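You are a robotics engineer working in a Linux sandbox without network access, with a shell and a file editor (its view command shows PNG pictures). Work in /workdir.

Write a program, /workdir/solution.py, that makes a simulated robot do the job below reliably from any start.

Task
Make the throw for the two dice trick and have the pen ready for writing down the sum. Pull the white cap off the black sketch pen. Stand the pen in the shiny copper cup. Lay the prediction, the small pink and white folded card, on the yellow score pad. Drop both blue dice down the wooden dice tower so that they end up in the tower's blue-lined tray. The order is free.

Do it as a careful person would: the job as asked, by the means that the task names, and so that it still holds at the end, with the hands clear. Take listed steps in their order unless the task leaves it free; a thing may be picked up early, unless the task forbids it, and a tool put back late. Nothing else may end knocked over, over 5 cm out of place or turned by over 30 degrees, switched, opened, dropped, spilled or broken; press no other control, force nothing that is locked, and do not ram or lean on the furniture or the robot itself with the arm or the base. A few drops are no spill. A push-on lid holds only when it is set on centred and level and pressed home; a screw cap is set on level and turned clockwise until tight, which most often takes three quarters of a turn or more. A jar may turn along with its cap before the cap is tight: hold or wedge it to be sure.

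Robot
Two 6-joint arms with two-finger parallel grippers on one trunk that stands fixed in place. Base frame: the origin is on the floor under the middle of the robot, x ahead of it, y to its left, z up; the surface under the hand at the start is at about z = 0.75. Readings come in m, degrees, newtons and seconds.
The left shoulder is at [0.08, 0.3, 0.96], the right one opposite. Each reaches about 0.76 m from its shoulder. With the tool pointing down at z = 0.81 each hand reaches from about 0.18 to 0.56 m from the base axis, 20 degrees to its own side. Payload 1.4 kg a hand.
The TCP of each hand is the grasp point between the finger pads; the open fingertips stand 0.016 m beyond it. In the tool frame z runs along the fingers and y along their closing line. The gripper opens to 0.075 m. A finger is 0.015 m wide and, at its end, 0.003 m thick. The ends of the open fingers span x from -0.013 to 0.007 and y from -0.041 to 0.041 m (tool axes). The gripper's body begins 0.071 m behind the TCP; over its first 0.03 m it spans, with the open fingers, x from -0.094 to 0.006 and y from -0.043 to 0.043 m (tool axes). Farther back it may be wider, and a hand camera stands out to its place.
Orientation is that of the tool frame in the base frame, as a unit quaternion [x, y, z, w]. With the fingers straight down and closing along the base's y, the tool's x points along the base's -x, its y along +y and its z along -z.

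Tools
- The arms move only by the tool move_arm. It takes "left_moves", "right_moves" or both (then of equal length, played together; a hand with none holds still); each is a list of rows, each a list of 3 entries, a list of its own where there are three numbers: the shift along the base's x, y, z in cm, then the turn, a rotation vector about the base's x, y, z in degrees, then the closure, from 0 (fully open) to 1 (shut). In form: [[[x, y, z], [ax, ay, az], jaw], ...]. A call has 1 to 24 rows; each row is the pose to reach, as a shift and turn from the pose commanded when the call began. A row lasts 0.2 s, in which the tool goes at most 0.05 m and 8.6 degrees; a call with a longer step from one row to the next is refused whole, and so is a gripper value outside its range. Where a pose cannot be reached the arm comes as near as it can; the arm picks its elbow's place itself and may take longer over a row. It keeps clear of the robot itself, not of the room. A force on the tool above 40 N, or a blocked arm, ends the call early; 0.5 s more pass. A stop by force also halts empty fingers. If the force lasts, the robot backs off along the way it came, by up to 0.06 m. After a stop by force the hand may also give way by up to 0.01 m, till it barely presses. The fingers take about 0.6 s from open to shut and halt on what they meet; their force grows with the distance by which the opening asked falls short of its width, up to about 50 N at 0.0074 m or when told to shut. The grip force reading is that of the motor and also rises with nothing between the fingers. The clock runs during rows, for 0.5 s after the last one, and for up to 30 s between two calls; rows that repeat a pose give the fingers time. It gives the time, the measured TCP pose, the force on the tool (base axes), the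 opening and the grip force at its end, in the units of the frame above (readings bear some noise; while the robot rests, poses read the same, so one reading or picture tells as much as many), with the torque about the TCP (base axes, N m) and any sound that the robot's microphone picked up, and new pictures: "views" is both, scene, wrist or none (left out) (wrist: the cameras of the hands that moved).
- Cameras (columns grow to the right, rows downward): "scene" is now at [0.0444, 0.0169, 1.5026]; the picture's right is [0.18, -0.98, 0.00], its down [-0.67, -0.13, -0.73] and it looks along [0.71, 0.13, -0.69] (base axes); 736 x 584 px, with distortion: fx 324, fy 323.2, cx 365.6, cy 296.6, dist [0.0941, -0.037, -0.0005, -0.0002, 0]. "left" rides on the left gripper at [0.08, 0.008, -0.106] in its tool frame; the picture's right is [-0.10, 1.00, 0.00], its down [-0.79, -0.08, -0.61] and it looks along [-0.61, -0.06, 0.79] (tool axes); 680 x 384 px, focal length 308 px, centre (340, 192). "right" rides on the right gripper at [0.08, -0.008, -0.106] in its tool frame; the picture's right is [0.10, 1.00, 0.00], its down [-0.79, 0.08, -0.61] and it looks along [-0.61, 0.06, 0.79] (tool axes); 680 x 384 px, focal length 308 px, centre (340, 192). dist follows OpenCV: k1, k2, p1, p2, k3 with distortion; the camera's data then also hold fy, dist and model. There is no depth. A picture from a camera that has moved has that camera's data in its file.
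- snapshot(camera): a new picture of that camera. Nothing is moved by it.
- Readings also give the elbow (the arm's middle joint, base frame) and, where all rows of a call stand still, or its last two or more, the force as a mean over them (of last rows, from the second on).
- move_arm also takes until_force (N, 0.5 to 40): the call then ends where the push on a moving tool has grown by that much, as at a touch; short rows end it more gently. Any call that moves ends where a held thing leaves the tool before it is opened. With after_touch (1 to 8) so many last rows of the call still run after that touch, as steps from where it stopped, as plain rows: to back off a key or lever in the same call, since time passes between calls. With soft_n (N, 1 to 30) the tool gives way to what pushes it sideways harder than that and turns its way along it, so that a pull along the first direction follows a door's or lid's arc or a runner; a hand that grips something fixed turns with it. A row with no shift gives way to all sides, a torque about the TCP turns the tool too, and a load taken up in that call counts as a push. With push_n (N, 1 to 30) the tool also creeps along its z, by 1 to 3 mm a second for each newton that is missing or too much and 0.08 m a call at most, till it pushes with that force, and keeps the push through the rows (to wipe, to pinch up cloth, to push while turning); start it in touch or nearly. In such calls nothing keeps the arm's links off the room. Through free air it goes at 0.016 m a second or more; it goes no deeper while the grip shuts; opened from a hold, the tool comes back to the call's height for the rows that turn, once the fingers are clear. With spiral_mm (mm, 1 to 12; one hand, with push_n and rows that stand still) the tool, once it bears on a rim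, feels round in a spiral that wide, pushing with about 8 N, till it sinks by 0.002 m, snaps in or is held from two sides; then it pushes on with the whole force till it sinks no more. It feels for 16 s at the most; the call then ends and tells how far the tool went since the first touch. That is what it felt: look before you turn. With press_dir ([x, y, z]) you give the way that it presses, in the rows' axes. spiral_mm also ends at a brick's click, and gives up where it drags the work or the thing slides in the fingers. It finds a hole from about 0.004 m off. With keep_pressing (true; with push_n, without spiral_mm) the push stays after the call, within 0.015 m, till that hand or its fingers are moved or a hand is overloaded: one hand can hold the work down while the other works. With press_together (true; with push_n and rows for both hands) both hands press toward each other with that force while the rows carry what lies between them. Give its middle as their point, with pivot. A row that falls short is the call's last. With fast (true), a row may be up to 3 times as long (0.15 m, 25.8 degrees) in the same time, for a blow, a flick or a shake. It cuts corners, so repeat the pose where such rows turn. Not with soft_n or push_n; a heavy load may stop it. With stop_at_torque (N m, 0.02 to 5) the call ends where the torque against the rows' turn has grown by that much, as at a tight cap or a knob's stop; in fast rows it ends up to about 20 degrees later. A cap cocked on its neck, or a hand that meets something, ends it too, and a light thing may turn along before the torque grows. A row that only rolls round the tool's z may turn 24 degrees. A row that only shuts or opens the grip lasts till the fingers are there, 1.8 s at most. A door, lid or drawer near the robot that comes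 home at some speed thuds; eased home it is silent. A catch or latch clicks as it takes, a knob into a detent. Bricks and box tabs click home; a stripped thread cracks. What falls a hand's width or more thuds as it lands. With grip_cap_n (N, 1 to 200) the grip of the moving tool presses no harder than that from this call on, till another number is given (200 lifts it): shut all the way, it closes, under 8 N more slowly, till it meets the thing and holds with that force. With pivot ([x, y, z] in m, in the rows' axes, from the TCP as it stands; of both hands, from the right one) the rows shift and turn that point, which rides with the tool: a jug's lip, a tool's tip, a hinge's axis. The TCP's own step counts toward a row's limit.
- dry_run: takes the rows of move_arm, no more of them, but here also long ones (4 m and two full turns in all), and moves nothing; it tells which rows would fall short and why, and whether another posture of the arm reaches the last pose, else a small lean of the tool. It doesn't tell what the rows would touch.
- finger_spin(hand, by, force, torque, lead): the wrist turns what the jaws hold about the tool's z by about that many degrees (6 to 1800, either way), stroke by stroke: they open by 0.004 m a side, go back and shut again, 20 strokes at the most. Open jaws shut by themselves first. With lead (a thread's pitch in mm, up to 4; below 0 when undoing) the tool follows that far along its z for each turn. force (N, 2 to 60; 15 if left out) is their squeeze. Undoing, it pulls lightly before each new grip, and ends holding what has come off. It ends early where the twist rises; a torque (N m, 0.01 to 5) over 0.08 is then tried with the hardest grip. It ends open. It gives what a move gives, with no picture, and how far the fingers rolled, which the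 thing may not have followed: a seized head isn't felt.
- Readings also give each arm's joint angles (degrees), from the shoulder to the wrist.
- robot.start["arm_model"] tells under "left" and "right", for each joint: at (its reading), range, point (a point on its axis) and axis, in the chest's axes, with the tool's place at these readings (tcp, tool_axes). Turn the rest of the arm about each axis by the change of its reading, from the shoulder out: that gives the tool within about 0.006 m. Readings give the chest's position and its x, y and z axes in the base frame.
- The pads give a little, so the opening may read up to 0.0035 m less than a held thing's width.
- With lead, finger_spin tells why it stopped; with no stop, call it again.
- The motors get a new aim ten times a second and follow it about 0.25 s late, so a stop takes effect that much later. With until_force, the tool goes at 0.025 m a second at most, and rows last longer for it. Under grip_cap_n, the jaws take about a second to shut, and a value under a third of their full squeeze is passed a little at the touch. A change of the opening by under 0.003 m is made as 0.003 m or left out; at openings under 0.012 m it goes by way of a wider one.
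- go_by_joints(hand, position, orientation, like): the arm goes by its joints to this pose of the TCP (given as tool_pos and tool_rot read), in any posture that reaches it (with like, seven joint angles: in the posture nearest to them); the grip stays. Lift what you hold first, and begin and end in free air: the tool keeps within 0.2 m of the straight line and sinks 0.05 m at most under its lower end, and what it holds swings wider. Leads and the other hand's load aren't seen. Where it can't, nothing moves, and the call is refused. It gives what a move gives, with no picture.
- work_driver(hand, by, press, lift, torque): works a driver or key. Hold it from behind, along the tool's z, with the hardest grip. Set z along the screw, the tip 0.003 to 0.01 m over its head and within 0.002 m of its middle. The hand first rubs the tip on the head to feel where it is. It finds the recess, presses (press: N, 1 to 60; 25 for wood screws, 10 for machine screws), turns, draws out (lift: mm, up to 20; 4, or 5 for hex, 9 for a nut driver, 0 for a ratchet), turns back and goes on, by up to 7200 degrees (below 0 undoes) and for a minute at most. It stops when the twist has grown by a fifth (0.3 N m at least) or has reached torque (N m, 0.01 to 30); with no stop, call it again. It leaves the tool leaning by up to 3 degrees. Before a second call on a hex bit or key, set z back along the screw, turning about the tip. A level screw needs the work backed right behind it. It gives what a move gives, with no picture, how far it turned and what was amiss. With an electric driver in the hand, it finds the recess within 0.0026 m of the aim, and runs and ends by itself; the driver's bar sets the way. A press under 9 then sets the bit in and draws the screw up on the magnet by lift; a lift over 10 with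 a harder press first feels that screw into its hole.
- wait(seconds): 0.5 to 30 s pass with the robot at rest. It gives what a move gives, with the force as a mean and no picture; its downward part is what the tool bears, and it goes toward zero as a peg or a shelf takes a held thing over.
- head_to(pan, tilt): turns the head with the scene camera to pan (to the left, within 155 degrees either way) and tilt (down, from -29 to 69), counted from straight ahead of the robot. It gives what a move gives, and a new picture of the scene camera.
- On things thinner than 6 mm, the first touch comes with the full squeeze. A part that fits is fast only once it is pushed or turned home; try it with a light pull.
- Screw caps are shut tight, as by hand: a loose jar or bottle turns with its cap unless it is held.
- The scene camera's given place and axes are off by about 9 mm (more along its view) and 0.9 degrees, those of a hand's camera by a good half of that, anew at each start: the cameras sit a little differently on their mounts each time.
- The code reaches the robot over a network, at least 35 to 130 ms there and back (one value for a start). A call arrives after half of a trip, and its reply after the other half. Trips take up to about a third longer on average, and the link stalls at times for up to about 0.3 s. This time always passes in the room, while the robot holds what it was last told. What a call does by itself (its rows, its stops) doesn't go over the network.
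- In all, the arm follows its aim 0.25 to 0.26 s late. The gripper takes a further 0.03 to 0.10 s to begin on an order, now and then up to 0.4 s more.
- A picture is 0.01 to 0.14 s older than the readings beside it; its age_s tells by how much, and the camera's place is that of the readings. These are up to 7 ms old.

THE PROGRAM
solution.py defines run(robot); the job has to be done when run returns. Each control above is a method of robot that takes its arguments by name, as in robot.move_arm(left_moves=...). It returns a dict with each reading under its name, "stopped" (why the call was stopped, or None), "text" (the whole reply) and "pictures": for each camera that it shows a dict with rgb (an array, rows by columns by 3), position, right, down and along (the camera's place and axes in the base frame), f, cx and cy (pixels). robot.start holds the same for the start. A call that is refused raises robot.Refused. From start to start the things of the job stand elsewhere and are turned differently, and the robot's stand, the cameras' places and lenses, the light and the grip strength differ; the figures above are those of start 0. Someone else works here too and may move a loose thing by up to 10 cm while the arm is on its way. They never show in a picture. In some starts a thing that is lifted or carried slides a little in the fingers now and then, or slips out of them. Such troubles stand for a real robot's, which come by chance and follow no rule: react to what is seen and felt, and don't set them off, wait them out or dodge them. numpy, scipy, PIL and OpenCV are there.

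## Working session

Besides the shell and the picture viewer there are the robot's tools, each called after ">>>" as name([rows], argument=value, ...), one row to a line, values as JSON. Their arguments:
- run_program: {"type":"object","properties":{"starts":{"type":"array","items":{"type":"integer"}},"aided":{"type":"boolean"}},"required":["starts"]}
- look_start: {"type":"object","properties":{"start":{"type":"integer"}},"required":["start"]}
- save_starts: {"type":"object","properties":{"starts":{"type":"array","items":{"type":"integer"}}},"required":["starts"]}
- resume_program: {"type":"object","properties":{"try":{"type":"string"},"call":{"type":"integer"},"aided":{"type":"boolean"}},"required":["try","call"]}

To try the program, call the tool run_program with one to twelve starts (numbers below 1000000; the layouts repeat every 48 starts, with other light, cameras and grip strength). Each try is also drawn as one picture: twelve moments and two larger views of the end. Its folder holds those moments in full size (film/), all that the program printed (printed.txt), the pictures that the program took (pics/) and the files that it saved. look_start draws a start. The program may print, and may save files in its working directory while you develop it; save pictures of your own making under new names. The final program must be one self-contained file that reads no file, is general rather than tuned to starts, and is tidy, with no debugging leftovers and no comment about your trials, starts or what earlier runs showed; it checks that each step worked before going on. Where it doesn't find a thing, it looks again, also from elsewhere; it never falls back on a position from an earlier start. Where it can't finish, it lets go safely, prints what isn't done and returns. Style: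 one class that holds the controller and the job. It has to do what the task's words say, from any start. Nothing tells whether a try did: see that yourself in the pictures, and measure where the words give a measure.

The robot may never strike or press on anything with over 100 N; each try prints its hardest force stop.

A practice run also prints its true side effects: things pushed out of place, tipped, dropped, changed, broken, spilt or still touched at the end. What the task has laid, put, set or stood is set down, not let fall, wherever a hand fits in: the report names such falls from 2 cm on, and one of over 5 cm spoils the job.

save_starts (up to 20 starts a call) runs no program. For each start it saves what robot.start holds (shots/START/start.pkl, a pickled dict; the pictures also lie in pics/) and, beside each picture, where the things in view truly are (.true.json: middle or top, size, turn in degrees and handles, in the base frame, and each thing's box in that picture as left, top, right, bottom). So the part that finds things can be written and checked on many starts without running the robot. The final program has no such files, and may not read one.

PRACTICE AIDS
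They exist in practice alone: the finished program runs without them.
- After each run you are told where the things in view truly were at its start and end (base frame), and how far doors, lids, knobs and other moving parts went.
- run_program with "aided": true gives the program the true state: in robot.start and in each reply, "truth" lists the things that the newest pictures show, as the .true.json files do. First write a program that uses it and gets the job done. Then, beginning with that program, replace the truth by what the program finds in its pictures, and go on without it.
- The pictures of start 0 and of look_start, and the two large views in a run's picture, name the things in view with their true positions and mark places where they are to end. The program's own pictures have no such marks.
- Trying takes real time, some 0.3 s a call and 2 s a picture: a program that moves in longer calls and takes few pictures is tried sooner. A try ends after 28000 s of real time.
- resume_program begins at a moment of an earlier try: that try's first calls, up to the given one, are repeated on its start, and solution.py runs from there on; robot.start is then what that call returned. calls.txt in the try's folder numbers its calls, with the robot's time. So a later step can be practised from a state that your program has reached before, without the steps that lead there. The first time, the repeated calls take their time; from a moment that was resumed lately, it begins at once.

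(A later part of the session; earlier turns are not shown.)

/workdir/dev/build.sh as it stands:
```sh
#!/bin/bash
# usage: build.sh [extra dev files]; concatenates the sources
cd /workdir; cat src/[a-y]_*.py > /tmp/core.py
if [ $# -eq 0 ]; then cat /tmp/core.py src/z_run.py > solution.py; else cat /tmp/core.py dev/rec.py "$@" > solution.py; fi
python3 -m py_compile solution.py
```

```bash
cd /workdir; cat src/e_core.py src/f_motion.py
```

```text
class DiceTrick:
    """Controls the robot and does the job."""

    def __init__(self, robot):
        self.robot = robot
        self.reading = robot.start
        self.random = np.random.default_rng(0)
        self.errors = np.zeros(len(ERROR_SIZE))
        self.certainty = np.diag(1 / ERROR_SIZE)
        self.play = {hand: np.zeros(6) for hand in HANDS}
        self.aim = {hand: self.read_joints(hand) for hand in HANDS}
        self.closure = {hand: 0.0 for hand in HANDS}
        self.given_mount = {hand: self.read_mount(hand) for hand in HANDS}
        self.given_head = self.backdrop = self.table = None
        self.table_top = self.work_area = self.within_reach = self.room = self.clutter = None
        self.places, self.held = {}, {}
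        self.doubts = []
        self.capped = True
        self.delivered = Counter()
        self.parts = {"both dice down the tower, into its tray": (self.dice_are_thrown, self.throw_die),
                      "the card on the pad": (self.card_is_laid, self.lay_card),
                      "the cap off the pen and the pen in the cup": (self.pen_is_stood, self.stand_pen)}
        self.part, self.done = None, {}
        self.setbacks, self.past_setbacks = 0, Counter()

    # ------------------------------------------------------------------------ calibration

    def read_joints(self, hand):
        return np.delete(np.array(self.reading[hand + "_joint angles"], float), 2)

    def read_mount(self, hand):
        picture = self.reading["pictures"][hand]
        axes = Rotation.from_quat(self.reading[hand + "_tool_rot"]).as_matrix()
        return ((np.array(picture["position"]) - self.reading[hand + "_tool_pos"]) @ axes,
                np.array([picture["right"], picture["down"], picture["along"]]) @ axes)

    def opening(self, hand):
        return self.reading[hand + "_width"]

    def holds(self, hand):
        return self.opening(hand) > 0.002

    def offsets(self, hand, joints):
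        return joint_errors(self.errors[ERROR_PART[hand]], gravity_torques(hand, joints)) + self.play[hand]

    def joints(self, hand):
        read = self.read_joints(hand)
        return read + self.offsets(hand, read)

    def pose(self, hand):
        return forward(hand, self.joints(hand))

    def mount(self, hand):
        """Place and axes of a hand's camera in the tool frame."""
        errors, (at, axes) = self.errors[ERROR_PART[hand]], self.given_mount[hand]
        return at + errors[15:] @ axes, axes @ rot_vector(errors[12:15]).T

    def camera(self, name):
        """Place and axes of a camera in the base frame."""
        if name == "scene":
            errors, (at, axes) = self.errors[ERROR_PART[name]], self.given_head
            return {"at": at + errors[3:] @ axes, "axes": axes @ rot_vector(errors[:3]).T}
        (position, tool), (at, axes) = self.pose(name), self.mount(name)
        return {"at": position + tool @ at, "axes": axes @ tool.T}

    def refine(self, hand, misfit):
        """Fits the errors, and the present play of one arm, to a measurement and to all earlier ones.

        Returns the square root of the errors' information matrix with the measurement in it.
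        """
        before, sizes = self.errors.copy(), np.r_[JOINT_PLAY, ERROR_SIZE]

        def residuals(values):
            self.play[hand], self.errors = np.split(values * sizes, [6])
            play = np.sign(values[:6]) * np.sqrt(4 * np.log1p(values[:6] ** 2 / 4))
            return np.r_[play, self.certainty @ (self.errors - before), misfit()]

        fit = least_squares(residuals, np.r_[np.zeros(6), before] / sizes, method="lm", xtol=1e-4, ftol=1e-4)
        residuals(fit.x)
        return np.linalg.qr(fit.jac / sizes, mode="r")[6:, 6:]

    def calibrate_mount(self, hand, views):
        """Measures the camera's place on the hand from pictures of the open fingers."""
        given, axes = self.given_mount[hand][0], self.mount(hand)[1]
        shift, quality = camera_shift(views, (given, axes))
        if quality > 0.45:
            seen, noise = axes @ (given + shift), [0.0004, 0.0004, 0.0015]
            self.certainty = self.refine(hand, lambda: (self.mount(hand)[1] @ self.mount(hand)[0] - seen) / noise)

    def register(self, hand, view):
        """Refines the calibration by laying a hand's picture of the table over the head's."""
        before = self.errors.copy()
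        for reach, tolerance in ((32, 4.0), (6, 1.2)):
            view.update(self.camera(hand))
            self.backdrop.update(self.camera("scene"))
            matches = match_patches(table_pattern(view, 0.42), table_pattern(self.backdrop), reach)
            seen, known = agreeing_matches(*matches, tolerance)
            self.errors = before
            if not len(seen):
                continue
            lines = {hand: (seen - view["at"]) @ view["axes"].T,
                     "scene": (known - self.backdrop["at"]) @ self.backdrop["axes"].T}
            noise = np.sqrt(len(seen) / 10) * (0.0007 + 0.004 * np.linalg.norm(seen - view["at"], axis=1))[:, None]

            def misfit():
                ends = [onto_level(camera["at"], lines[name] @ camera["axes"], TABLE)
                        for name in lines for camera in [self.camera(name)]]
                return ((ends[0] - ends[1])[:, :2] / noise).ravel()

            certainty = self.refine(hand, misfit)
        if len(seen) and length(np.r_[self.certainty @ (self.errors - before), self.play[hand] / JOINT_PLAY]) < 7:
            self.certainty = certainty
        else:
            self.errors, self.play[hand] = before, np.zeros(6)
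        view.update(self.camera(hand))

    def prepare(self):
        """Clears the head's sight of the table and calibrates the cameras and arms against one another."""
        for hand in HANDS:
            self.drive(hand, [solve(hand, np.array([0.27, 0.3 * SIDE[hand], 0.93]), tool_axes(0)), PARKED])
        self.reading = self.robot.head_to(pan=0, tilt=55)
        self.backdrop = make_view(self.reading["pictures"]["scene"], 2)
        self.given_head = self.backdrop["at"], self.backdrop["axes"]
        self.table = table_points(self.backdrop)
        parked, self.reading = self.reading, self.robot.start
        views = {hand: [self.hand_view(hand)] for hand in HANDS}
        self.reading = parked
        self.survey()
        for hand in HANDS:
            for point in ((0.45, 0.0), (0.65, 0.12 * SIDE[hand])):
                if self.go_to_see(hand, lying(point, 0)[0]):
                    views[hand].append(self.look(hand))
            self.calibrate_mount(hand, views[hand])
        self.backdrop.update(self.camera("scene"))
        self.table = table_points(self.backdrop)

    # ------------------------------------------------------------------------ seeing

    def mask_robot(self, view, own=None):
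        """Leaves only that part of a view valid which shows the table, or things in front of it."""
        view["valid"] = paint(np.zeros_like(view["valid"]), view, [self.table], 1)
        for hand in HANDS:
            fingers = [placed(self.pose(hand), solid) for solid in finger_solids(self.opening(hand))]
            paint(view["valid"], view, fingers + ([] if hand == own else arm_solids(hand, self.joints(hand))), 0, 5)
        return view

    def hand_view(self, hand, calibrate=True):
        """The latest picture of a hand's camera, with its true pose."""
        view = self.mask_robot({**make_view(self.reading["pictures"][hand]), **self.camera(hand)}, hand)
        if calibrate:
            self.register(hand, view)
        return self.mask_robot(view, hand)

    def look(self, hand, calibrate=True):
        self.send(hand, [self.aim[hand]] * 2, views="wrist")
        return self.hand_view(hand, calibrate)

    def look_ahead(self):
        picture = self.robot.snapshot(camera="scene")["pictures"]["scene"]
        return self.mask_robot({**make_view(picture, 2), **self.camera("scene")})

    def in_hand(self, hand):
        return chain(self.pose(hand), undo(self.held[hand][1]))

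    def without_others(self, name, views):
        """The views with every other known thing blanked out; the pad only where it could be mistaken for this one."""
        things = {**self.places, **{held[0]: self.in_hand(hand) for hand, held in self.held.items()}}
        spared = (name, "pad") if kind_of(name).shade in ("blue", "pale", "copper", "wood") else (name,)
        solids = [solid for other, place in things.items() if other not in spared for solid in body_of(other, place)]
        return [{**view, "valid": paint(view["valid"].copy(), view, solids, 0, 5)} for view in views]

    def note(self, name, place):
        """Keeps a thing's place; what the head saw there is no unknown clutter."""
        self.places[name] = place
        self.backdrop.update(self.camera("scene"))
        shadow = paint(np.zeros_like(self.backdrop["valid"]), self.backdrop, body_of(name, place), 1, 16)
        self.clutter &= to_map(self.backdrop, shadow) == 0

    def locate(self, name, views, turns=(0,)):
        """Finds a thing in views, near its last place and `turns` from it if it has one; tells whether it did."""
        views, last = self.without_others(name, views), self.places.get(name)
        region = self.table_top if name in DICE else self.work_area if name in TARGETS else self.within_reach
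        if last is None:
            fits = find(name, views, region, 4)
        else:
            middle = middle_of(name, last)
            nearby = find(name, views, region & (map_range(middle) < 0.15), 2)
            fits = [(quality - 0.1, place) for quality, place in nearby]
            fits.append(fit_place(name, views, middle, heading_of(last[1][:, 0]) + np.array(turns)))
        fits = [(quality - 0.08 * sum(kind is kind_of(name) and length(point - middle_of(name, place)) < 0.03
                                      for kind, point in self.doubts), place) for quality, place in fits]
        quality, place = max(fits, key=first, default=(0, None))
        if quality <= kind_of(name).least:
            return False
        if self.is_on_pad(name, place):
            place = fit_place(name, views, middle_of(name, place), [heading_of(place[1][:, 0])], TABLE + PAD_HEIGHT)[1]
        if last is not None and len(turns) == 1 and kind_of(name).shade == "thin":
            place = without_slide(name, place, last)
        self.note(name, place)
        return True

    def is_on_pad(self, name, place):
        if name in ("tower", "pad") or "pad" not in self.places:
            return False
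        return bool((np.abs(placed(undo(self.places["pad"]), middle_of(name, place))[:2]) < PAD.max(axis=0)[:2]).all())

    def touching(self, name, place):
        """What the hand may come close to when it takes a thing."""
        return [name, "pad"] if self.is_on_pad(name, place) else [name]

    def survey(self):
        """Finds all things afresh with the arms out of the way; what the head can't see keeps its place."""
        for hand in HANDS:
            self.park(hand)
        view, known, self.places = self.look_ahead(), self.places, {}
        bare, seen = to_map(view, bare_table(view)) > 0.5, to_map(view, view["valid"]) > 0.5
        taken = cv2.morphologyEx(np.uint8(seen & ~bare), cv2.MORPH_OPEN, np.ones((3, 3))) > 0
        self.room = map_distance(taken | ~seen)
        self.table_top = map_distance(~seen) > 0.012
        self.work_area = (map_distance(~seen) > 0.02) & (map_range(np.array([0.35, 0.0])) < 0.57)
        self.within_reach = self.work_area & (np.minimum(*(map_range(arm_base(hand)) for hand in HANDS)) < 0.72)
        self.clutter = cv2.morphologyEx(cv2.morphologyEx(np.uint8(taken), cv2.MORPH_CLOSE, np.ones((9, 9))),
                                        cv2.MORPH_OPEN, np.ones((7, 7))) > 0
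        for name in (*TARGETS, *DICE, *(["pen"] if self.capped else ["cap", "barrel"]), "card"):
            if not self.locate(name, [view]) and name in known:
                is_double = name in DICE and any(length(known[name][0] - at) < 0.03 for at, _ in self.places.values())
                if not is_double and share_seen(name, known[name], self.without_others(name, [view])) < 0.6:
                    self.note(name, known[name])
        return view

    def go_to_see(self, hand, *points):
        """Brings a hand's camera to where it has the clearest sight of some points, if there is such a place."""
        middle, options = np.mean(points, axis=0), []
        solids = [solid for solid in self.obstacles() if solid_distance(solid, middle[None])[0] > 0]
        for swing, tilt, roll, distance in product(range(-75, 76, 25), (-15, 0, 15, 30, 42), range(-90, 91, 45),
                                                   (0.26, 0.32, 0.4, 0.5)):
            heading = bearing_from(hand, middle) + swing
            axes = tool_axes(heading, tilt, roll)
            camera = middle - distance * axes @ SIGHT
            position = camera - axes @ self.mount(hand)[0]
            is_high = position[2] > TABLE + CUP_HEIGHT + 0.03 and camera[2] - middle[2] > 0.45 * distance
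            if is_high and solve(hand, position, axes) is not None:
                glare = max(np.sin(np.radians(heading)), 0) * (tilt + 25) / 30
                cost = 8 * distance + abs(tilt) / 30 + abs(swing) / 90 + glare + 2 * (roll != 0)
                options.append((cost + 10 * share_hidden(points, camera, solids), (position, axes)))
        pose = self.easiest(hand, options, self.clearance_test(hand, spare=0.02), 0.0)[1]
        if pose is not None:
            self.travel(hand, pose)
        return pose is not None

    def is_faint(self, name, views, sharpness, least):
        """Tells whether a thing's place is well in sight and yet doesn't look like it."""
        place, views = self.places[name], self.without_others(name, views)
        return share_seen(name, place, views) > 0.5 and likeness(name, place, views, sharpness) < least

    def glance(self, hand, name, calibrate=True):
        """Looks at a thing with a hand and the head, and renews the place of any other that has been moved."""
        views = [self.look(hand, calibrate), self.look_ahead()]
        for other in list(self.places):
            if other != name and self.is_faint(other, views, sharpness=2, least=0.3):
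                self.locate(other, views)
        return views

    def watch(self, hand, name, calibrate=True):
        """Renews the place of a thing that a hand is going for; raises where it is plainly gone."""
        views = self.glance(hand, name, calibrate)
        if not self.locate(name, views) and self.is_faint(name, views, sharpness=0, least=0.18):
            self.doubt(name)

    def doubt(self, name):
        self.doubts.append((kind_of(name), middle_of(name, self.places.pop(name))))
        raise RuntimeError(f"the {name} is not where it was seen")

    def has_stayed(self, hand, name):
        """A last look from close by: tells whether a thing is still where the hand is going for it."""
        before = self.places[name]
        self.watch(hand, name, calibrate=False)
        after = self.places[name]
        shift = length(middle_of(name, after) - middle_of(name, before))
        turn = abs(wrap(heading_of(after[1][:, 0]) - heading_of(before[1][:, 0]), 180))
        if shift > (0.02 if name == "tower" else 0.015) or (turn > 25 and name in ("card", "pen", "barrel")):
            return False
        self.places[name] = before
        return True

    def need(self, *names):
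        """Searches with the hands' cameras for things that the head doesn't find."""
        for spot in [point for _, point in self.doubts[-1:]] + SEARCH_SPOTS:
            missing, hand = [name for name in names if name not in self.places], hands_by_range(spot)[0]
            if not missing:
                return
            if self.go_to_see(hand, spot):
                view = self.look(hand)
                for name in missing:
                    self.locate(name, [view])
        for name in names:
            if name not in self.places:
                self.setbacks += MOST_SETBACKS // 2
                raise RuntimeError(f"the {name} is nowhere to be seen")

    # ------------------------------------------------------------------------ motion

    def obstacles(self, without=()):
        solids = [solid for name, place in self.places.items() if name not in without for solid in bounds(name, place)]
        if "cup" in self.places and self.delivered["cup"] and "left" not in self.held:
            solids.append((placed(self.places["cup"], 0.1 * UP), np.eye(3), 0.02 * UP, 0.055))
        return solids

    def clearance_test(self, hand, opening=None, load=None, without=(), low=False, partner=False, spare=0.0):
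        """A function of the joint angles that tells how far the arm and its load are from everything else.

        With `low` the fingertips and the load may touch the table; `spare` is taken off the distance. With `partner`
        the other arm counts too, and as nearer than it is where it comes close.
        """
        if load is None:
            load = load_spheres(*self.held[hand]) if hand in self.held else NO_LOAD
        on_hand = np.vstack([hand_spheres(self.opening(hand) if opening is None else opening, self.mount(hand)), load])
        allowed = 0.03 * low * ((np.hypot(on_hand[:, 0], on_hand[:, 2]) < 0.016) | (on_hand[:, 3] < 0.0015))
        solids, clutter = self.obstacles(without) + TRUNK, map_distance(self.clutter)
        other = OTHER[hand]
        beside = arm_spheres(other, self.joints(other), hand_spheres(self.opening(other), self.mount(other)))

        def clearance(joints):
            spheres = arm_spheres(hand, joints, on_hand)
            centres, heights = spheres[:, :3], spheres[:, 2] - TABLE
            gaps = [solid_distance(solid, centres) - MARGIN for solid in solids]
            gaps.append(np.hypot(clutter[map_cells(centres)], np.maximum(heights - CLUTTER_HEIGHT, 0)))
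            gaps.append(heights + np.pad(allowed, (0, len(spheres) - len(allowed))))
            apart = (cdist(centres, beside[:, :3]) - beside[:, 3] - spheres[:, 3:]).min() if partner else np.inf
            return min((np.min(gaps, axis=0) - spheres[:, 3]).min(), apart, 2 * apart - WIDE_BERTH) - spare

        return clearance

    def easiest(self, hand, options, clearance, rise=HOVER):
        """Of (cost, pose) options, the one that the hand takes most easily from above, with its cost."""
        best = np.inf, None
        varied = [(cost + self.random.uniform(0, 0.4 * self.setbacks), pose) for cost, pose in options]
        for cost, pose in sorted(varied, key=first):
            if cost < best[0]:
                best = min(best, (cost + hardship(hand, pose, clearance, rise), pose), key=first)
        return best

    def route(self, hand, goal, growth):
        """Joint waypoints from here to a goal that keep clear of everything, or None.

        Near its ends the route may be as tight as they are; from there the gap has to widen at a rate of `growth`.
        """
        start, clearance = self.joints(hand), self.clearance_test(hand, partner=True)
        ends = [(forward(hand, joints), clearance(joints)) for joints in (start, goal)]

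        def is_free(joints):
            position = forward(hand, joints)[0]
            need = min(gap - 0.003 + growth * length(position - pose[0]) for pose, gap in ends)
            return clearance(joints) > min(need, WIDE_BERTH)

        nodes = [start, goal]
        for ((position, axes), _), rise, back in product(ends, (0.005, 0.04, 0.1), (0.0, 0.05, 0.12, 0.2)):
            nodes.append(solve(hand, position + rise * UP - back * axes[:, 2], axes))
        for extra in (0, 40, 150):
            for _ in range(extra):
                bearing, out, height, tilt, roll = self.random.uniform([-80, 0.2, 0.9, 0, -90],
                                                                       [50, 0.55, 1.15, 80, 90])
                bearing *= -SIDE[hand]
                position = np.r_[(arm_base(hand) + out * rot_z(bearing)[:, 0])[:2], height]
                nodes.append(solve(hand, position, tool_axes(bearing, tilt, roll * (1 - tilt / 90))))
            nodes = nodes[:2] + [joints for joints in nodes[2:] if joints is not None and is_free(joints)]
            costs, checked = cdist(nodes * JOINT_SWEEP, nodes * JOINT_SWEEP) + 0.02, set()
            while np.isfinite((search := dijkstra(costs, indices=1, return_predecessors=True))[0][0]):
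                order = [0]
                while order[-1] != 1:
                    order.append(search[1][order[-1]])
                for i, j in zip(order, order[1:]):
                    if (i, j) not in checked:
                        steps = np.linspace(nodes[i], nodes[j], int(costs[i, j] / 0.012) + 2)[1:-1]
                        if not all(map(is_free, self.random.permutation(steps))):
                            costs[i, j] = costs[j, i] = 0
                            break
                        checked.add((i, j))
                else:
                    return [nodes[i] for i in order[1:]]
        return None

    def send(self, hand, aims, **options):
        """One call of the robot, with a row for each set of joint aims; returns why it ended early, if it did."""
        position, axes = forward(hand, self.aim[hand])
        rows = [[(100 * (to - position)).tolist(), turn_between(axes, turned).tolist(), self.closure[hand]]
                for to, turned in (forward(hand, aim) for aim in aims)]
        self.reading = self.robot.move_arm(**{hand + "_moves": rows}, **options)
        stopped = self.reading["stopped"] or ("out of reach" if "out of reach" in self.reading["text"] else None)
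        self.aim[hand] = self.read_joints(hand) if stopped else aims[-1]
        return stopped

    def anchor(self, hand):
        """Commands the pose that a hand is in: a call that ended early leaves the commanded pose in doubt."""
        joints, reading = self.read_joints(hand), self.reading
        with suppress(self.robot.Refused):
            self.reading = self.robot.go_by_joints(hand=hand, position=reading[hand + "_tool_pos"],
                                                   orientation=reading[hand + "_tool_rot"],
                                                   like=reading[hand + "_joint angles"])
            self.aim[hand] = joints

    def drive(self, hand, waypoints, pace=1.0, **options):
        """Follows true joint waypoints, with a lead against friction; returns why it was stopped, if it was."""
        path, aims, way = [self.read_joints(hand)], [self.aim[hand]], np.zeros(6)
        for joints in waypoints:
            joints = joints - self.offsets(hand, joints)
            count = int(np.abs(joints - path[-1]).max() / 1.5) + 1
            moving = np.abs(joints - path[-1]) > 0.04
            way = np.where(moving, np.sign(joints - path[-1]), way)
            lead = np.where(moving, way * JOINT_FRICTION, aims[-1] - path[-1])
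            path += list(np.linspace(path[-1], joints, count + 1)[1:])
            aims += [joints + lead for joints in path[-count:]]
        poses = [forward(hand, aim) for aim in aims]
        efforts = np.cumsum([0] + [max(length(b[0] - a[0]) / 0.04, length(turn_between(a[1], b[1])) / 7.5,
                                       np.abs(step).max() / 7.0, 1e-6) / pace
                                   for a, b, step in zip(poses, poses[1:], np.diff(aims, axis=0))])
        left = np.r_[0, 0.02, 0.1, 0.35, np.arange(0.9, efforts[-1])]
        stations = efforts[-1] - left[left < efforts[-1]][::-1]
        rows = np.stack([np.interp(stations, efforts, column) for column in np.transpose(aims)], axis=1)
        for part in np.array_split(rows, (len(rows) + 23) // 24):
            if stopped := self.send(hand, part, **options):
                return stopped
        return None

    def follow(self, hand, waypoints, pace=1.0):
        if stopped := self.drive(hand, waypoints, pace):
            raise RuntimeError(f"the {hand} arm was stopped: {stopped}")

    def glide(self, hand, pose, pace=0.5, settle=False):
        """Moves the TCP straight to a pose; with `settle`, corrects what friction leaves of the way."""
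        position, axes = self.pose(hand)
        turn = turn_between(axes, pose[1])
        shares = np.linspace(0, 1, int(length(pose[0] - position) / 0.015) + 2)[1:]
        waypoints = [inverse(hand, position + share * (pose[0] - position), rot_vector(share * turn) @ axes)
                     for share in shares]
        if any(joints is None for joints in waypoints):
            raise RuntimeError(f"the {hand} arm can't reach")
        self.follow(hand, waypoints, pace)
        for _ in range(2 * settle):
            if length(self.pose(hand)[0] - pose[0]) > 0.0018:
                self.follow(hand, waypoints[-1:], pace)

    def cross(self, hand, goal):
        """Goes to joint angles by a free route."""
        waypoints = self.route(hand, goal, 0.25) or self.route(hand, goal, 0.05)
        if waypoints is None:
            raise RuntimeError(f"the {hand} arm finds no free way")
        self.play[hand] = np.zeros(6)
        self.follow(hand, waypoints)

    def park(self, hand):
        if np.abs(self.joints(hand) - PARKED).max() > 8:
            self.cross(hand, PARKED)

    def travel(self, hand, pose):
        """Goes to a pose of the TCP; the other arm makes room unless it holds something."""
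        other = OTHER[hand]
        if other not in self.held:
            self.park(other)
        goal = solve(hand, *pose)
        if goal is None:
            raise RuntimeError(f"the {hand} arm can't reach")
        self.cross(hand, goal)

    def grip(self, hand, opening):
        """Opens or shuts the fingers and returns the opening that they reach."""
        self.closure[hand] = float(np.clip(1 - opening / FULL_OPENING, 0, 1))
        self.send(hand, [self.aim[hand]] * 2)
        return self.opening(hand)
```

```bash
cd /workdir; cat src/g_skills.py src/z_run.py
```

```text
    # ------------------------------------------------------------------------ picking and placing

    def plan_pick(self, name, place, grasps, onward, hands=HANDS):
        """The hand and grasp that take a thing most easily and suit what follows, or None."""
        options, without, spare = [], self.touching(name, place), -min(0.002 * self.setbacks, MARGIN)
        for hand in hands:
            clearance = self.clearance_test(hand, opening_for(name), NO_LOAD, without, low=True, spare=spare)
            options += [(cost + self.random.uniform(0, 0.4 * self.setbacks) +
                         hardship(hand, chain(place, grasp), clearance, HOVER), hand, grasp) for cost, grasp in grasps]
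        lowest, plan = np.inf, None
        for cost, hand, grasp in sorted(options, key=first):
            if cost < lowest and (total := cost + onward(hand, grasp)[0]) < lowest:
                lowest, plan = total, (hand, grasp)
        return plan

    def inspect(self, name):
        """Takes a close look at a thing and returns the views; the hand's alone decides where the two disagree."""
        point, turns = middle_of(name, self.places[name]), range(0, kind_of(name).period, 90)
        for hand in hands_by_range(point):
            if self.go_to_see(hand, point):
                views = self.glance(hand, name)
                if not (self.locate(name, views, turns) or self.locate(name, views[:1], turns)):
                    self.doubt(name)
                return views
        return []

    def confirm(self, target, points, view, test):
        """Tells whether a test holds for the head's view or, failing that, for a close look at points of a target."""
        if target not in self.places:
            return False
        if test(view):
            return True
        points = placed(self.places[target], np.array(points))
        for hand in hands_by_range(points.mean(axis=0)):
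            self.grip(hand, FULL_OPENING)
            if self.go_to_see(hand, *points):
                view = self.look(hand)
                self.locate(target, [view])
                if test(view):
                    return True
        return False

    def close_on(self, hand, name, pose):
        """Comes down the last bit onto a pose, shuts the fingers and checks what they hold."""
        self.glide(hand, pose, 0.25)
        least, most = HELD_WIDTHS[name.split()[-1]]
        if not least <= self.grip(hand, 0.0) <= most:
            self.grip(hand, opening_for(name))
            self.glide(hand, raised(pose, HOVER))
            raise RuntimeError(f"the {hand} hand missed the {name}")

    def pick_up(self, name, grasps, hand, grasp):
        """Takes a thing by a planned grasp, or by one close to it that suits what the hand sees from above."""
        planned = chain(self.places[name], grasp)
        self.grip(hand, opening_for(name))
        self.travel(hand, raised(planned, HOVER))
        self.watch(hand, name)
        place = self.places[name]
        poses = [(cost, chain(place, other)) for cost, other in grasps if abs(other[1][2, 2] - grasp[1][2, 2]) < 0.01]
        options = [(cost + turn / 15, pose) for cost, pose in poses
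                   if (turn := length(turn_between(planned[1], pose[1]))) < 25 and length(pose[0] - planned[0]) < 0.025]
        clearance = self.clearance_test(hand, without=self.touching(name, place), low=True, spare=-MARGIN)
        pose = self.easiest(hand, options, clearance, 0.03)[1]
        if pose is None:
            raise RuntimeError(f"the {name} has been moved")
        self.glide(hand, raised(pose, 0.04))
        self.glide(hand, raised(pose, 0.015), settle=True)
        if not self.has_stayed(hand, name):
            raise RuntimeError(f"the {name} has been moved")
        self.close_on(hand, name, pose)
        self.held[hand] = name, chain(undo(self.places.pop(name)), pose)
        self.glide(hand, raised(pose, HOVER))

    def check_hold(self, hand):
        """The name of what a hand holds; raises where it has slipped out."""
        if not self.holds(hand):
            raise RuntimeError(f"the {self.held[hand][0]} has slipped out of the {hand} hand")
        return self.held[hand][0]

    def plan_put(self, hand, name, grasp, places, without=()):
        """Of (cost, place) options for a held thing, the easiest: its cost and the pose of the TCP."""
        clearance = self.clearance_test(hand, opening_for(name), load_spheres(name, grasp), [name, *without], low=True,
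                                        partner=OTHER[hand] in self.held)
        return self.easiest(hand, [(cost, chain(place, grasp)) for cost, place in places], clearance)

    def release(self, hand, pose, rise=HOVER, opening=None):
        """Lowers the held thing till the TCP has a pose, lets go of it and backs off upward."""
        self.glide(hand, pose, 0.25)
        name = self.check_hold(hand)
        self.places[name] = self.in_hand(hand)
        del self.held[hand]
        self.grip(hand, opening or opening_for(name))
        self.glide(hand, raised(pose, rise))

    def free_places(self, name, near, headings):
        """Costs and places on the bare table for a thing, the nearer to a point the cheaper."""
        size = radius_of(name)
        spots = map_points(np.argwhere((self.room > size + 0.025)[::12, ::12]) * 12)
        spots = sorted(spots, key=lambda spot: length(spot[:2] - near[:2]))[:60]
        return [(12 * length(spot[:2] - near[:2]) + ramp(self.room[map_cells(spot)][0], size + 0.07, size),
                 lying(spot - rot_z(heading) @ kind_of(name).mark.mean(axis=0), heading))
                for spot in spots for heading in headings]

    def set_down(self, hand, places):
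        """Sets the held thing down at the easiest of (cost, place) options, as low as the hand can get."""
        name, grasp = self.held[hand]
        poses = (self.plan_put(hand, name, grasp, [(cost, raised(place, rise)) for cost, place in places])[1]
                 for rise in (0.001, 0.004, 0.01, 0.018))
        pose = next((pose for pose in poses if pose is not None), None)
        if pose is None:
            raise RuntimeError(f"the {hand} hand finds no room for the {name}")
        self.travel(hand, raised(pose, HOVER))
        self.look(hand)
        self.glide(hand, raised(pose, 0.015), settle=True)
        self.release(hand, pose)
        self.room = np.minimum(self.room, map_range(middle_of(name, self.places[name])) - radius_of(name))

    def shift(self, name, grasps, headings, is_handy):
        """Moves a thing to a free place from where the job can be done with it."""
        places = []
        for cost, place in sorted(self.free_places(name, np.array([0.4, 0.0]), headings), key=first)[:150]:
            if len(places) < 12 and is_handy(place):
                places.append((cost, place))
        plan = self.plan_pick(name, self.places[name], grasps,
                              lambda hand, grasp: self.plan_put(hand, name, grasp, places))
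        if plan is not None:
            self.pick_up(name, grasps, *plan)
            self.set_down(plan[0], places)
        return plan is not None

    def bring_to(self, hand, target, plan, rise=HOVER):
        """Carries the held thing over a target, which a look from there confirms; returns the pose to release it."""
        for _ in range(4):
            pose, before = plan()[1], middle_of(target, self.places[target])
            if pose is None:
                break
            self.travel(hand, raised(pose, rise))
            self.watch(hand, target)
            moved = middle_of(target, self.places[target]) - before
            if length(moved) < 0.015:
                pose = pose[0] + moved, pose[1]
                self.glide(hand, raised(pose, rise), settle=True)
                self.glide(hand, raised(pose, 0.012), settle=True)
                if self.has_stayed(hand, target):
                    return pose
                self.glide(hand, raised(pose, rise))
                raise RuntimeError(f"the {target} has moved")
        raise RuntimeError(f"the {hand} hand can't get to the {target}")

    # ------------------------------------------------------------------------ the dice

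    def plan_drop(self, hand):
        """The die is let go close over the top baffle's end or, at the limit of reach, a little nearer the arm."""
        tower, options = self.places["tower"], []
        middle = placed(tower, np.array([0.0, SHAFT_MIDDLE, BAFFLE_END[2]]))
        bearing = bearing_from(hand, middle)
        spots = ((0, placed(tower, BAFFLE_END)), (4, middle - 0.015 * rot_z(bearing)[:, 0]))
        for (cost, spot), fall, swing, tilt in product(spots, FALLS, range(-40, 41, 10), range(20, 91, 5)):
            axes = tool_axes(bearing + swing, tilt)
            cost += 250 * (fall - FALLS[0]) + abs(swing) / 40 + abs(tilt - 40) / 40
            options.append((cost, (spot + fall * UP - axes @ PINCH, axes)))
        return self.easiest(hand, options, self.clearance_test(hand, DROP_OPENING, NO_LOAD, spare=0.003))

    def plan_guard(self, hand, partner=False):
        """Where a hand, on its side, best covers the tray's far end, so that a lively die doesn't jump out."""
        if self.setbacks >= MOST_SETBACKS // 2:
            return np.inf, None
        options = []
        for shift in product(np.linspace(-0.045, 0.045, 7), np.linspace(-0.075, 0.03, 8), (-0.009, 0.0, 0.005)):
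            point = placed(self.places["tower"], OVER_TRAY + shift)
            for swing, roll in product(range(-45, 46, 15), (90, -90)):
                axes = tool_axes(bearing_from(hand, point) + swing, 75, roll)
                cost = 100 * np.hypot(1.5 * shift[0], shift[1]) + 150 * shift[2] + abs(swing) / 60
                options.append((cost, (point - axes @ PALM, axes)))
        clearance = self.clearance_test(hand, DROP_OPENING, NO_LOAD, partner=partner, spare=-0.001)
        return self.easiest(hand, options, clearance, 0.04)

    def plan_rake(self, hand, name, stroke):
        top = placed(self.places[name], DIE * UP)
        clearance = self.clearance_test(hand, 0.0, without=[name], low=True)
        options = []
        for swing, tilt, roll in product(range(-50, 51, 10), range(47, 75, 3), (90, -90)):
            heading = bearing_from(hand, top) + swing
            axes = tool_axes(heading, tilt, roll)
            pose = top + rot_z(heading) @ RAKE_TIP - axes @ FINGERTIP.mean(axis=0), axes
            cost = tilt / 30 + abs(swing) / 20 + hardship(hand, drawn_back(pose, stroke), clearance, 0.04)
            options.append((cost, pose))
        return self.easiest(hand, options, clearance, 0.03)

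    def rake(self, name):
        """Draws a die that is out of reach nearer, with the shut fingers on its top."""
        top = placed(self.places[name], DIE * UP)
        plans = [(cost - 50 * stroke, pose, hand, stroke) for hand, stroke in product(HANDS, STROKES)
                 for cost, pose in [self.plan_rake(hand, name, stroke)]]
        _, pose, hand, stroke = min(plans, key=first)
        if pose is None:
            raise RuntimeError(f"no hand reaches the {name}")
        self.grip(hand, 0.0)
        self.travel(hand, raised(pose, 0.03))
        self.watch(hand, name)
        moved = placed(self.places[name], DIE * UP) - top
        if length(moved) > 0.015:
            raise RuntimeError(f"the {name} has been moved")
        start = pose[0] + moved, pose[1]
        end = drawn_back(start, stroke)
        self.glide(hand, raised(start, 0.018), settle=True)
        for station in (start, end, raised(end, 0.04)):
            self.glide(hand, station, 0.25)

    def drop_die(self, hand):
        """Lets the held die fall down the tower, while the other hand guards the tray if it reaches there."""
        pose, other = self.bring_to(hand, "tower", lambda: self.plan_drop(hand)), OTHER[hand]
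        self.glide(hand, pose, 0.25)
        name = self.check_hold(hand)
        self.delivered["tower"] += 1
        guard = self.plan_guard(other, partner=True)[1]
        if guard is not None:
            self.grip(other, DROP_OPENING)
            self.travel(other, raised(guard, 0.03))
            self.glide(other, guard, settle=True)
        self.release(hand, pose, opening=DROP_OPENING)
        del self.places[name]
        if guard is not None:
            self.glide(other, raised(guard, 0.04))

    def throw_die(self):
        self.need("tower")
        if not any(name in self.places for name in DICE):
            self.need(DICE[0])
        name = min((name for name in DICE if name in self.places), key=lambda name: self.places[name][0][0])
        self.inspect(name)
        costs = {hand: self.plan_drop(hand)[0] + 2 * min(self.plan_guard(OTHER[hand])[0], UNGUARDED) for hand in HANDS}
        for hands in ([hand for hand in HANDS if costs[hand] < min(costs.values()) + 6], HANDS):

            def plan(place):
                return self.plan_pick(name, place, DIE_GRASPS, lambda hand, _: (costs[hand], None), hands)

            if (found := plan(self.places[name])) is not None:
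                self.pick_up(name, DIE_GRASPS, *found)
                return self.drop_die(found[0])
            if self.shift(name, DIE_GRASPS, range(0, 360, 30), plan):
                return
        self.rake(name)

    def dice_in_tray(self, view):
        """The points at which a view shows dice in the tray."""
        up_to_ramp = np.vstack([LINING, LINING + [0.0, 0.02, 0.0]])
        tray = paint(np.zeros_like(view["valid"]), view, [placed(self.places["tower"], up_to_ramp)], 1, 6)
        view, points = {**view, "valid": view["valid"] * tray * (colour(view, "blue") > 0.5)}, []
        for _ in DICE:
            quality, place = max(find("throw", [view], self.work_area, 2), key=first, default=(0, None))
            if quality < KINDS["throw"].least:
                break
            points.append(place[0])
            paint(view["valid"], view, body_of("throw", place), 0, 3)
        return points

    def dice_are_thrown(self, view):
        """The shaft may hide part of the tray, so a die also counts that lies well away from one seen before."""
        seen = []

        def shows_both(view):
            points = self.dice_in_tray(view)
            seen.extend(points)
            return len(points) == len(DICE) or any(length(one - other) > 2 * DIE for one in points for other in seen)

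        return (self.delivered["tower"] >= len(DICE) and not any(name in self.places for name in DICE) and
                self.confirm("tower", TRAY_SPOTS, view, shows_both))

    # ------------------------------------------------------------------------ the card

    def plan_laying(self, hand, grasp):
        pad = self.places["pad"][0]
        inward = rot_z(bearing_from(hand, pad))[:, 0]
        level = TABLE + PAD_HEIGHT + 0.002
        places = [(80 * short, lying(pad - short * inward, heading, level))
                  for short in (0.0, 0.01, 0.02) for heading in range(0, 360, 15)]
        return self.plan_put(hand, "card", grasp, places, ["pad"])

    def lay_card(self):
        self.need("pad", "card")
        self.inspect("card")

        def plan(place):
            return self.plan_pick("card", place, CARD_GRASPS, self.plan_laying)

        if (found := plan(self.places["card"])) is None:
            if not self.shift("card", CARD_GRASPS, range(0, 360, 45), plan):
                raise RuntimeError("no hand can take the card")
            return
        hand = found[0]
        self.pick_up("card", CARD_GRASPS, *found)
        self.release(hand, self.bring_to(hand, "pad", lambda: self.plan_laying(hand, self.held[hand][1])))
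        self.delivered["pad"] += 1

    def share_covered(self, view):
        """The share of the pad's middle that doesn't have the yellow of its paper."""
        middle = placed(self.places["pad"], block(np.array(PAD_HALF) - 0.014, PAD_HEIGHT, PAD_HEIGHT))
        middle = paint(np.zeros_like(view["valid"]), view, [middle], 1) * view["valid"] > 0
        if middle.sum() < 100:
            return 0.0
        yellow, light = (view["warm"] - view["red"])[middle], view["light"][middle]
        return float(((yellow < np.median(yellow) - 0.1) | ((yellow < 0.1) & (light < 0.88 * np.median(light)))).mean())

    def card_is_laid(self, view):
        return (self.delivered["pad"] > 0 and
                self.confirm("pad", [PAD_HEIGHT * UP], view, lambda view: self.share_covered(view) > 0.08))

    # ------------------------------------------------------------------------ the pen

    def plan_meeting(self, name, grasp):
        """Where the right hand best holds the pen out to the left one: the cost and the pose of its TCP."""
        clearance = self.clearance_test("left", opening_for(name), NO_LOAD, [name])
        pulled = CAP_GRASP[0] + [PULLS[0], 0, 0], CAP_GRASP[1]
        options = []
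        for x, y, height, heading in product((0.33, 0.37, 0.41), (-0.08, -0.03), (0.05, 0.085, 0.12), (90, 70, 110)):
            place = lying((x, y), heading, TABLE + height)
            cost = 20 * height + abs(heading - 90) / 40 + 10 * abs(x - 0.37)
            cost += ramp(self.room[map_cells(place[0])][0], 0.08, 0)
            cost += sum(hardship("left", chain(place, other), clearance, 0.04) for other in (pulled, TIP_GRASP))
            options.append((cost, chain(place, grasp)))
        clearance = self.clearance_test("right", 0.01, load_spheres(name, grasp), [name])
        return self.easiest("right", options, clearance, 0.04)

    def come_over(self, name, grasp):
        """Brings the left hand over a part of the pen that the right one holds out; returns its view from there."""
        self.grip("left", opening_for(name))
        self.travel("left", raised(chain(self.in_hand("right"), grasp), 0.04))
        view = self.look("left")
        self.check_hold("right")
        return view

    def refit_held(self, view):
        """Renews, by its cap in a view, how the pen lies in the right hand; returns by how much it has tipped."""
        place = self.in_hand("right")

        def varied(tip, aside):
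            return chain(place, (BUTT - rot_y(tip) @ BUTT + [0, aside, 0], rot_y(tip)))

        def fit(values):
            return likeness("cap", chain(varied(*values), CAP_SEAT), [view])

        rough = max(product(range(-15, 31, 3), np.linspace(-0.012, 0.012, 9)), key=fit)
        quality, values = climb(fit, rough, (1.5, 0.0015), 3)
        if quality < KINDS["cap"].least:
            return 0.0
        self.held["right"] = "pen", chain(undo(varied(*values)), self.pose("right"))
        return abs(values[0])

    def hold_out(self):
        """The right hand holds the pen out level; while it wears its cap, the left one comes over that and checks."""
        for _ in range(4):
            pose = self.plan_meeting(*self.held["right"])[1]
            if pose is None:
                break
            self.travel("right", pose)
            self.look("right")
            if not self.capped or self.refit_held(self.come_over("cap", CAP_GRASP)) < 4:
                return
        raise RuntimeError("the right hand can't hold the pen out")

    def take_from_right(self, name, grasp):
        """The left hand grips the part of the pen that it has come over."""
        pose = chain(self.in_hand("right"), grasp)
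        self.glide("left", raised(pose, 0.015), settle=True)
        self.close_on("left", name, pose)
        return pose

    def pull_cap(self, home):
        """The left hand pulls the cap off the pen in the right one and sets it down near a point."""
        position, axes = self.take_from_right("cap", CAP_GRASP)
        along = self.in_hand("right")[1][:, 0]

        def are_apart():
            return (self.pose("left")[0] - chain(self.in_hand("right"), CAP_GRASP)[0]) @ along > CAP_LENGTH + 0.01

        self.capped = False
        self.held = {"left": ("cap", chain(undo(CAP_SEAT), CAP_GRASP)), "right": ("barrel", self.held["right"][1])}
        for pull in PULLS:
            if all(map(self.holds, HANDS)) and not are_apart():
                with suppress(RuntimeError):
                    self.glide("left", (position + pull * along, axes), 0.2)
        if not self.holds("right"):
            self.held["left"] = "pen", CAP_GRASP
        elif not are_apart():
            del self.held["left"]
        if not (all(map(self.holds, HANDS)) and are_apart()):
            raise RuntimeError("the cap hasn't come off in the hand")
        self.set_down("left", self.free_places("cap", home, range(0, 360, 20)))

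    def find_pen(self):
        """Takes a close look at the pen, sees whether it wears its cap and returns its name."""
        name = "pen" if self.capped else "barrel"
        self.need("cup", name)
        views = self.inspect(name)
        if views and not self.capped:
            place = self.places[name]
            place = fit_place("pen", views, middle_of(name, place), heading_of(place[1][:, 0]) + np.array([0, 180]))[1]
            if likeness("cap", chain(place, CAP_SEAT), views) > 0.4:
                self.capped, name = True, "pen"
                self.places = {other: self.places[other] for other in self.places if other not in ("barrel", "cap")}
                self.note(name, place)
        return name

    def plan_standing(self, grasp):
        floor = placed(self.places["cup"], (CUP_FLOOR + 0.008) * UP)
        options = [(abs(lean) / 10, chain((floor - CAP_RADIUS * axes[:, 2], axes), grasp))
                   for heading, lean in product(range(0, 360, 20), (0, 8, -8))
                   for axes in [rot_z(heading) @ rot_y(lean - 90)]]
        return self.easiest("left", options, self.clearance_test("left", 0.02, NO_LOAD), CUP_HEIGHT + 0.015)

    def stand_pen(self):
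        name = self.find_pen()
        home = placed(self.places[name], CAP_ON.mean(axis=0))

        def plan(place):
            return self.plan_pick(name, place, BUTT_GRASPS, lambda *_: (0.0, None), ["right"])

        if (found := plan(self.places[name])) is None:
            if not self.shift(name, PEN_GRASPS, (90, 60), plan):
                raise RuntimeError("no hand can take the pen")
            return
        self.pick_up(name, BUTT_GRASPS, *found)
        self.hold_out()
        if self.capped:
            self.pull_cap(home)
        self.come_over("barrel", TIP_GRASP)
        self.take_from_right("barrel", TIP_GRASP)
        self.held = {"left": ("barrel", TIP_GRASP)}
        self.grip("right", opening_for("barrel"))
        position, axes = self.pose("right")
        self.glide("right", (position - 0.07 * self.in_hand("left")[1][:, 0] + 0.04 * UP, axes))
        rise = CUP_HEIGHT + 0.015
        self.release("left", self.bring_to("left", "cup", lambda: self.plan_standing(TIP_GRASP), rise), rise)
        del self.places["barrel"]
        self.delivered["cup"] += 1

    def standing_likeness(self, view):
        """How well a line, greyer than the copper or darker than the table, fits a pen that stands in the cup."""
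        cup = self.places["cup"]
        rim = project(view, placed(cup, ring(CUP_RIM, CUP_HEIGHT))).astype(np.int32)
        valid = cv2.polylines(view["valid"].copy(), [rim], True, 0, 8)
        weights = np.dstack([valid, paint(0.5 * valid, view, body_of("cup", cup), 0, 3)])
        image = np.dstack([view["red"], np.log(view["light"])])

        def fit(heading, out, lean):
            along = (rot_z(heading) @ rot_y(lean))[:, 2]
            at_rim = placed(cup, CUP_HEIGHT * UP) + out * rot_z(heading)[:, 0]
            across = np.cross(along, at_rim - view["at"]) / length(at_rim - view["at"])
            if length(across) < 0.4:
                return 0.0
            line = at_rim + np.outer(np.linspace(-0.05, 0.035, 24), along)
            aside = 2.2 * PEN_RADIUS * across / length(across)
            middle, *sides = (sample(image, project(view, points)) for points in (line, line + aside, line - aside))
            depth = (np.minimum(*sides) - middle) * sample(weights, project(view, line))
            return float(ramp(depth.max(axis=1), 0.1, 0.25).mean())

        stances = [(0.002, 0), (0.006, 0), (0.012, 0)] + [(CUP_RIM - PEN_RADIUS, lean) for lean in (14, 24, 34)]
        rough = sorted(product(range(0, 360, 6), stances), key=lambda option: -fit(option[0], *option[1]))
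        return max(climb(lambda stance: fit(*stance), (heading, *stance), (3, 0.002, 3), 2)[0]
                   for heading, stance in rough[:3])

    def pen_is_stood(self, view):
        return (self.delivered["cup"] > 0 and
                self.confirm("cup", [CUP_HEIGHT * UP], view, lambda view: self.standing_likeness(view) > 0.5))

    # ------------------------------------------------------------------------ the job

    def clear_up(self):
        """Frees the hands from wherever a step was broken off, and sets down what they hold."""
        self.reading = self.robot.wait(seconds=1.0)
        self.held = {hand: held for hand, held in self.held.items() if self.holds(hand)}
        for hand in HANDS:
            if hand not in self.held and self.closure[hand] > 0.9:
                self.grip(hand, 0.04)
            pose = self.pose(hand)
            if pose[0][2] < TABLE + HOVER + 0.02 and solve(hand, *raised(pose, 0.04)) is not None:
                self.glide(hand, raised(pose, 0.04))
            self.anchor(hand)
        for hand, (name, _) in list(self.held.items()):
            self.set_down(hand, self.free_places(name, np.array([0.42, 0.05 * SIDE[hand]]), range(0, 360, 30)))

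    def attempt(self, action):
        """Tells whether an action ran to its end; where it didn't, says why."""
        try:
            action()
        except Exception as trouble:
            print("Setback:", trouble)
            self.setbacks += 1
            return False
        return True

    def recover(self):
        if not any(self.attempt(self.clear_up) for _ in range(3)):
            for hand in list(self.held):
                del self.held[hand]
                self.grip(hand, FULL_OPENING)

    def advance(self):
        """Checks the parts of the job in turn and works on the first open one that isn't given up."""
        view = self.survey()
        for part, (is_done, step) in self.parts.items():
            self.part, self.setbacks = part, self.past_setbacks[part]
            self.done[part] = is_done(view)
            if not self.done[part] and self.setbacks < MOST_SETBACKS:
                return step()
        self.part = None

    def run(self):
        if not self.attempt(self.prepare):
            self.recover()
        for _ in range(MOST_STEPS):
            if not self.attempt(self.advance):
                self.recover()
            elif self.part is None:
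                break
            self.past_setbacks[self.part] = self.setbacks
        for hand in HANDS:
            self.attempt(lambda: self.park(hand))
        for part in self.parts:
            print("Done:" if self.done.get(part) else "NOT done:", part)


def run(robot):
    DiceTrick(robot).run()
```

```bash
cd /workdir; dev/build.sh; wc -l solution.py; awk 'length>120' solution.py | wc -l; grep -n "open(\|truth\|imwrite\|pickle\|dev\.txt" solution.py; tail -5 solution.py; cp solution.py /tmp/solution_tidy1.py; cp -r src /tmp/src_bak7; df -h /workdir | tail -1; du -sh runs; free -m
```

```text
1763 solution.py
0
            print("Done:" if self.done.get(part) else "NOT done:", part)


def run(robot):
    DiceTrick(robot).run()
/dev/vda        252G   17G   65G  21% /
14G	runs
               total        used        free      shared  buff/cache   available
Mem:            3984         363        3380          13         487        3621
Swap:              0           0           0
```

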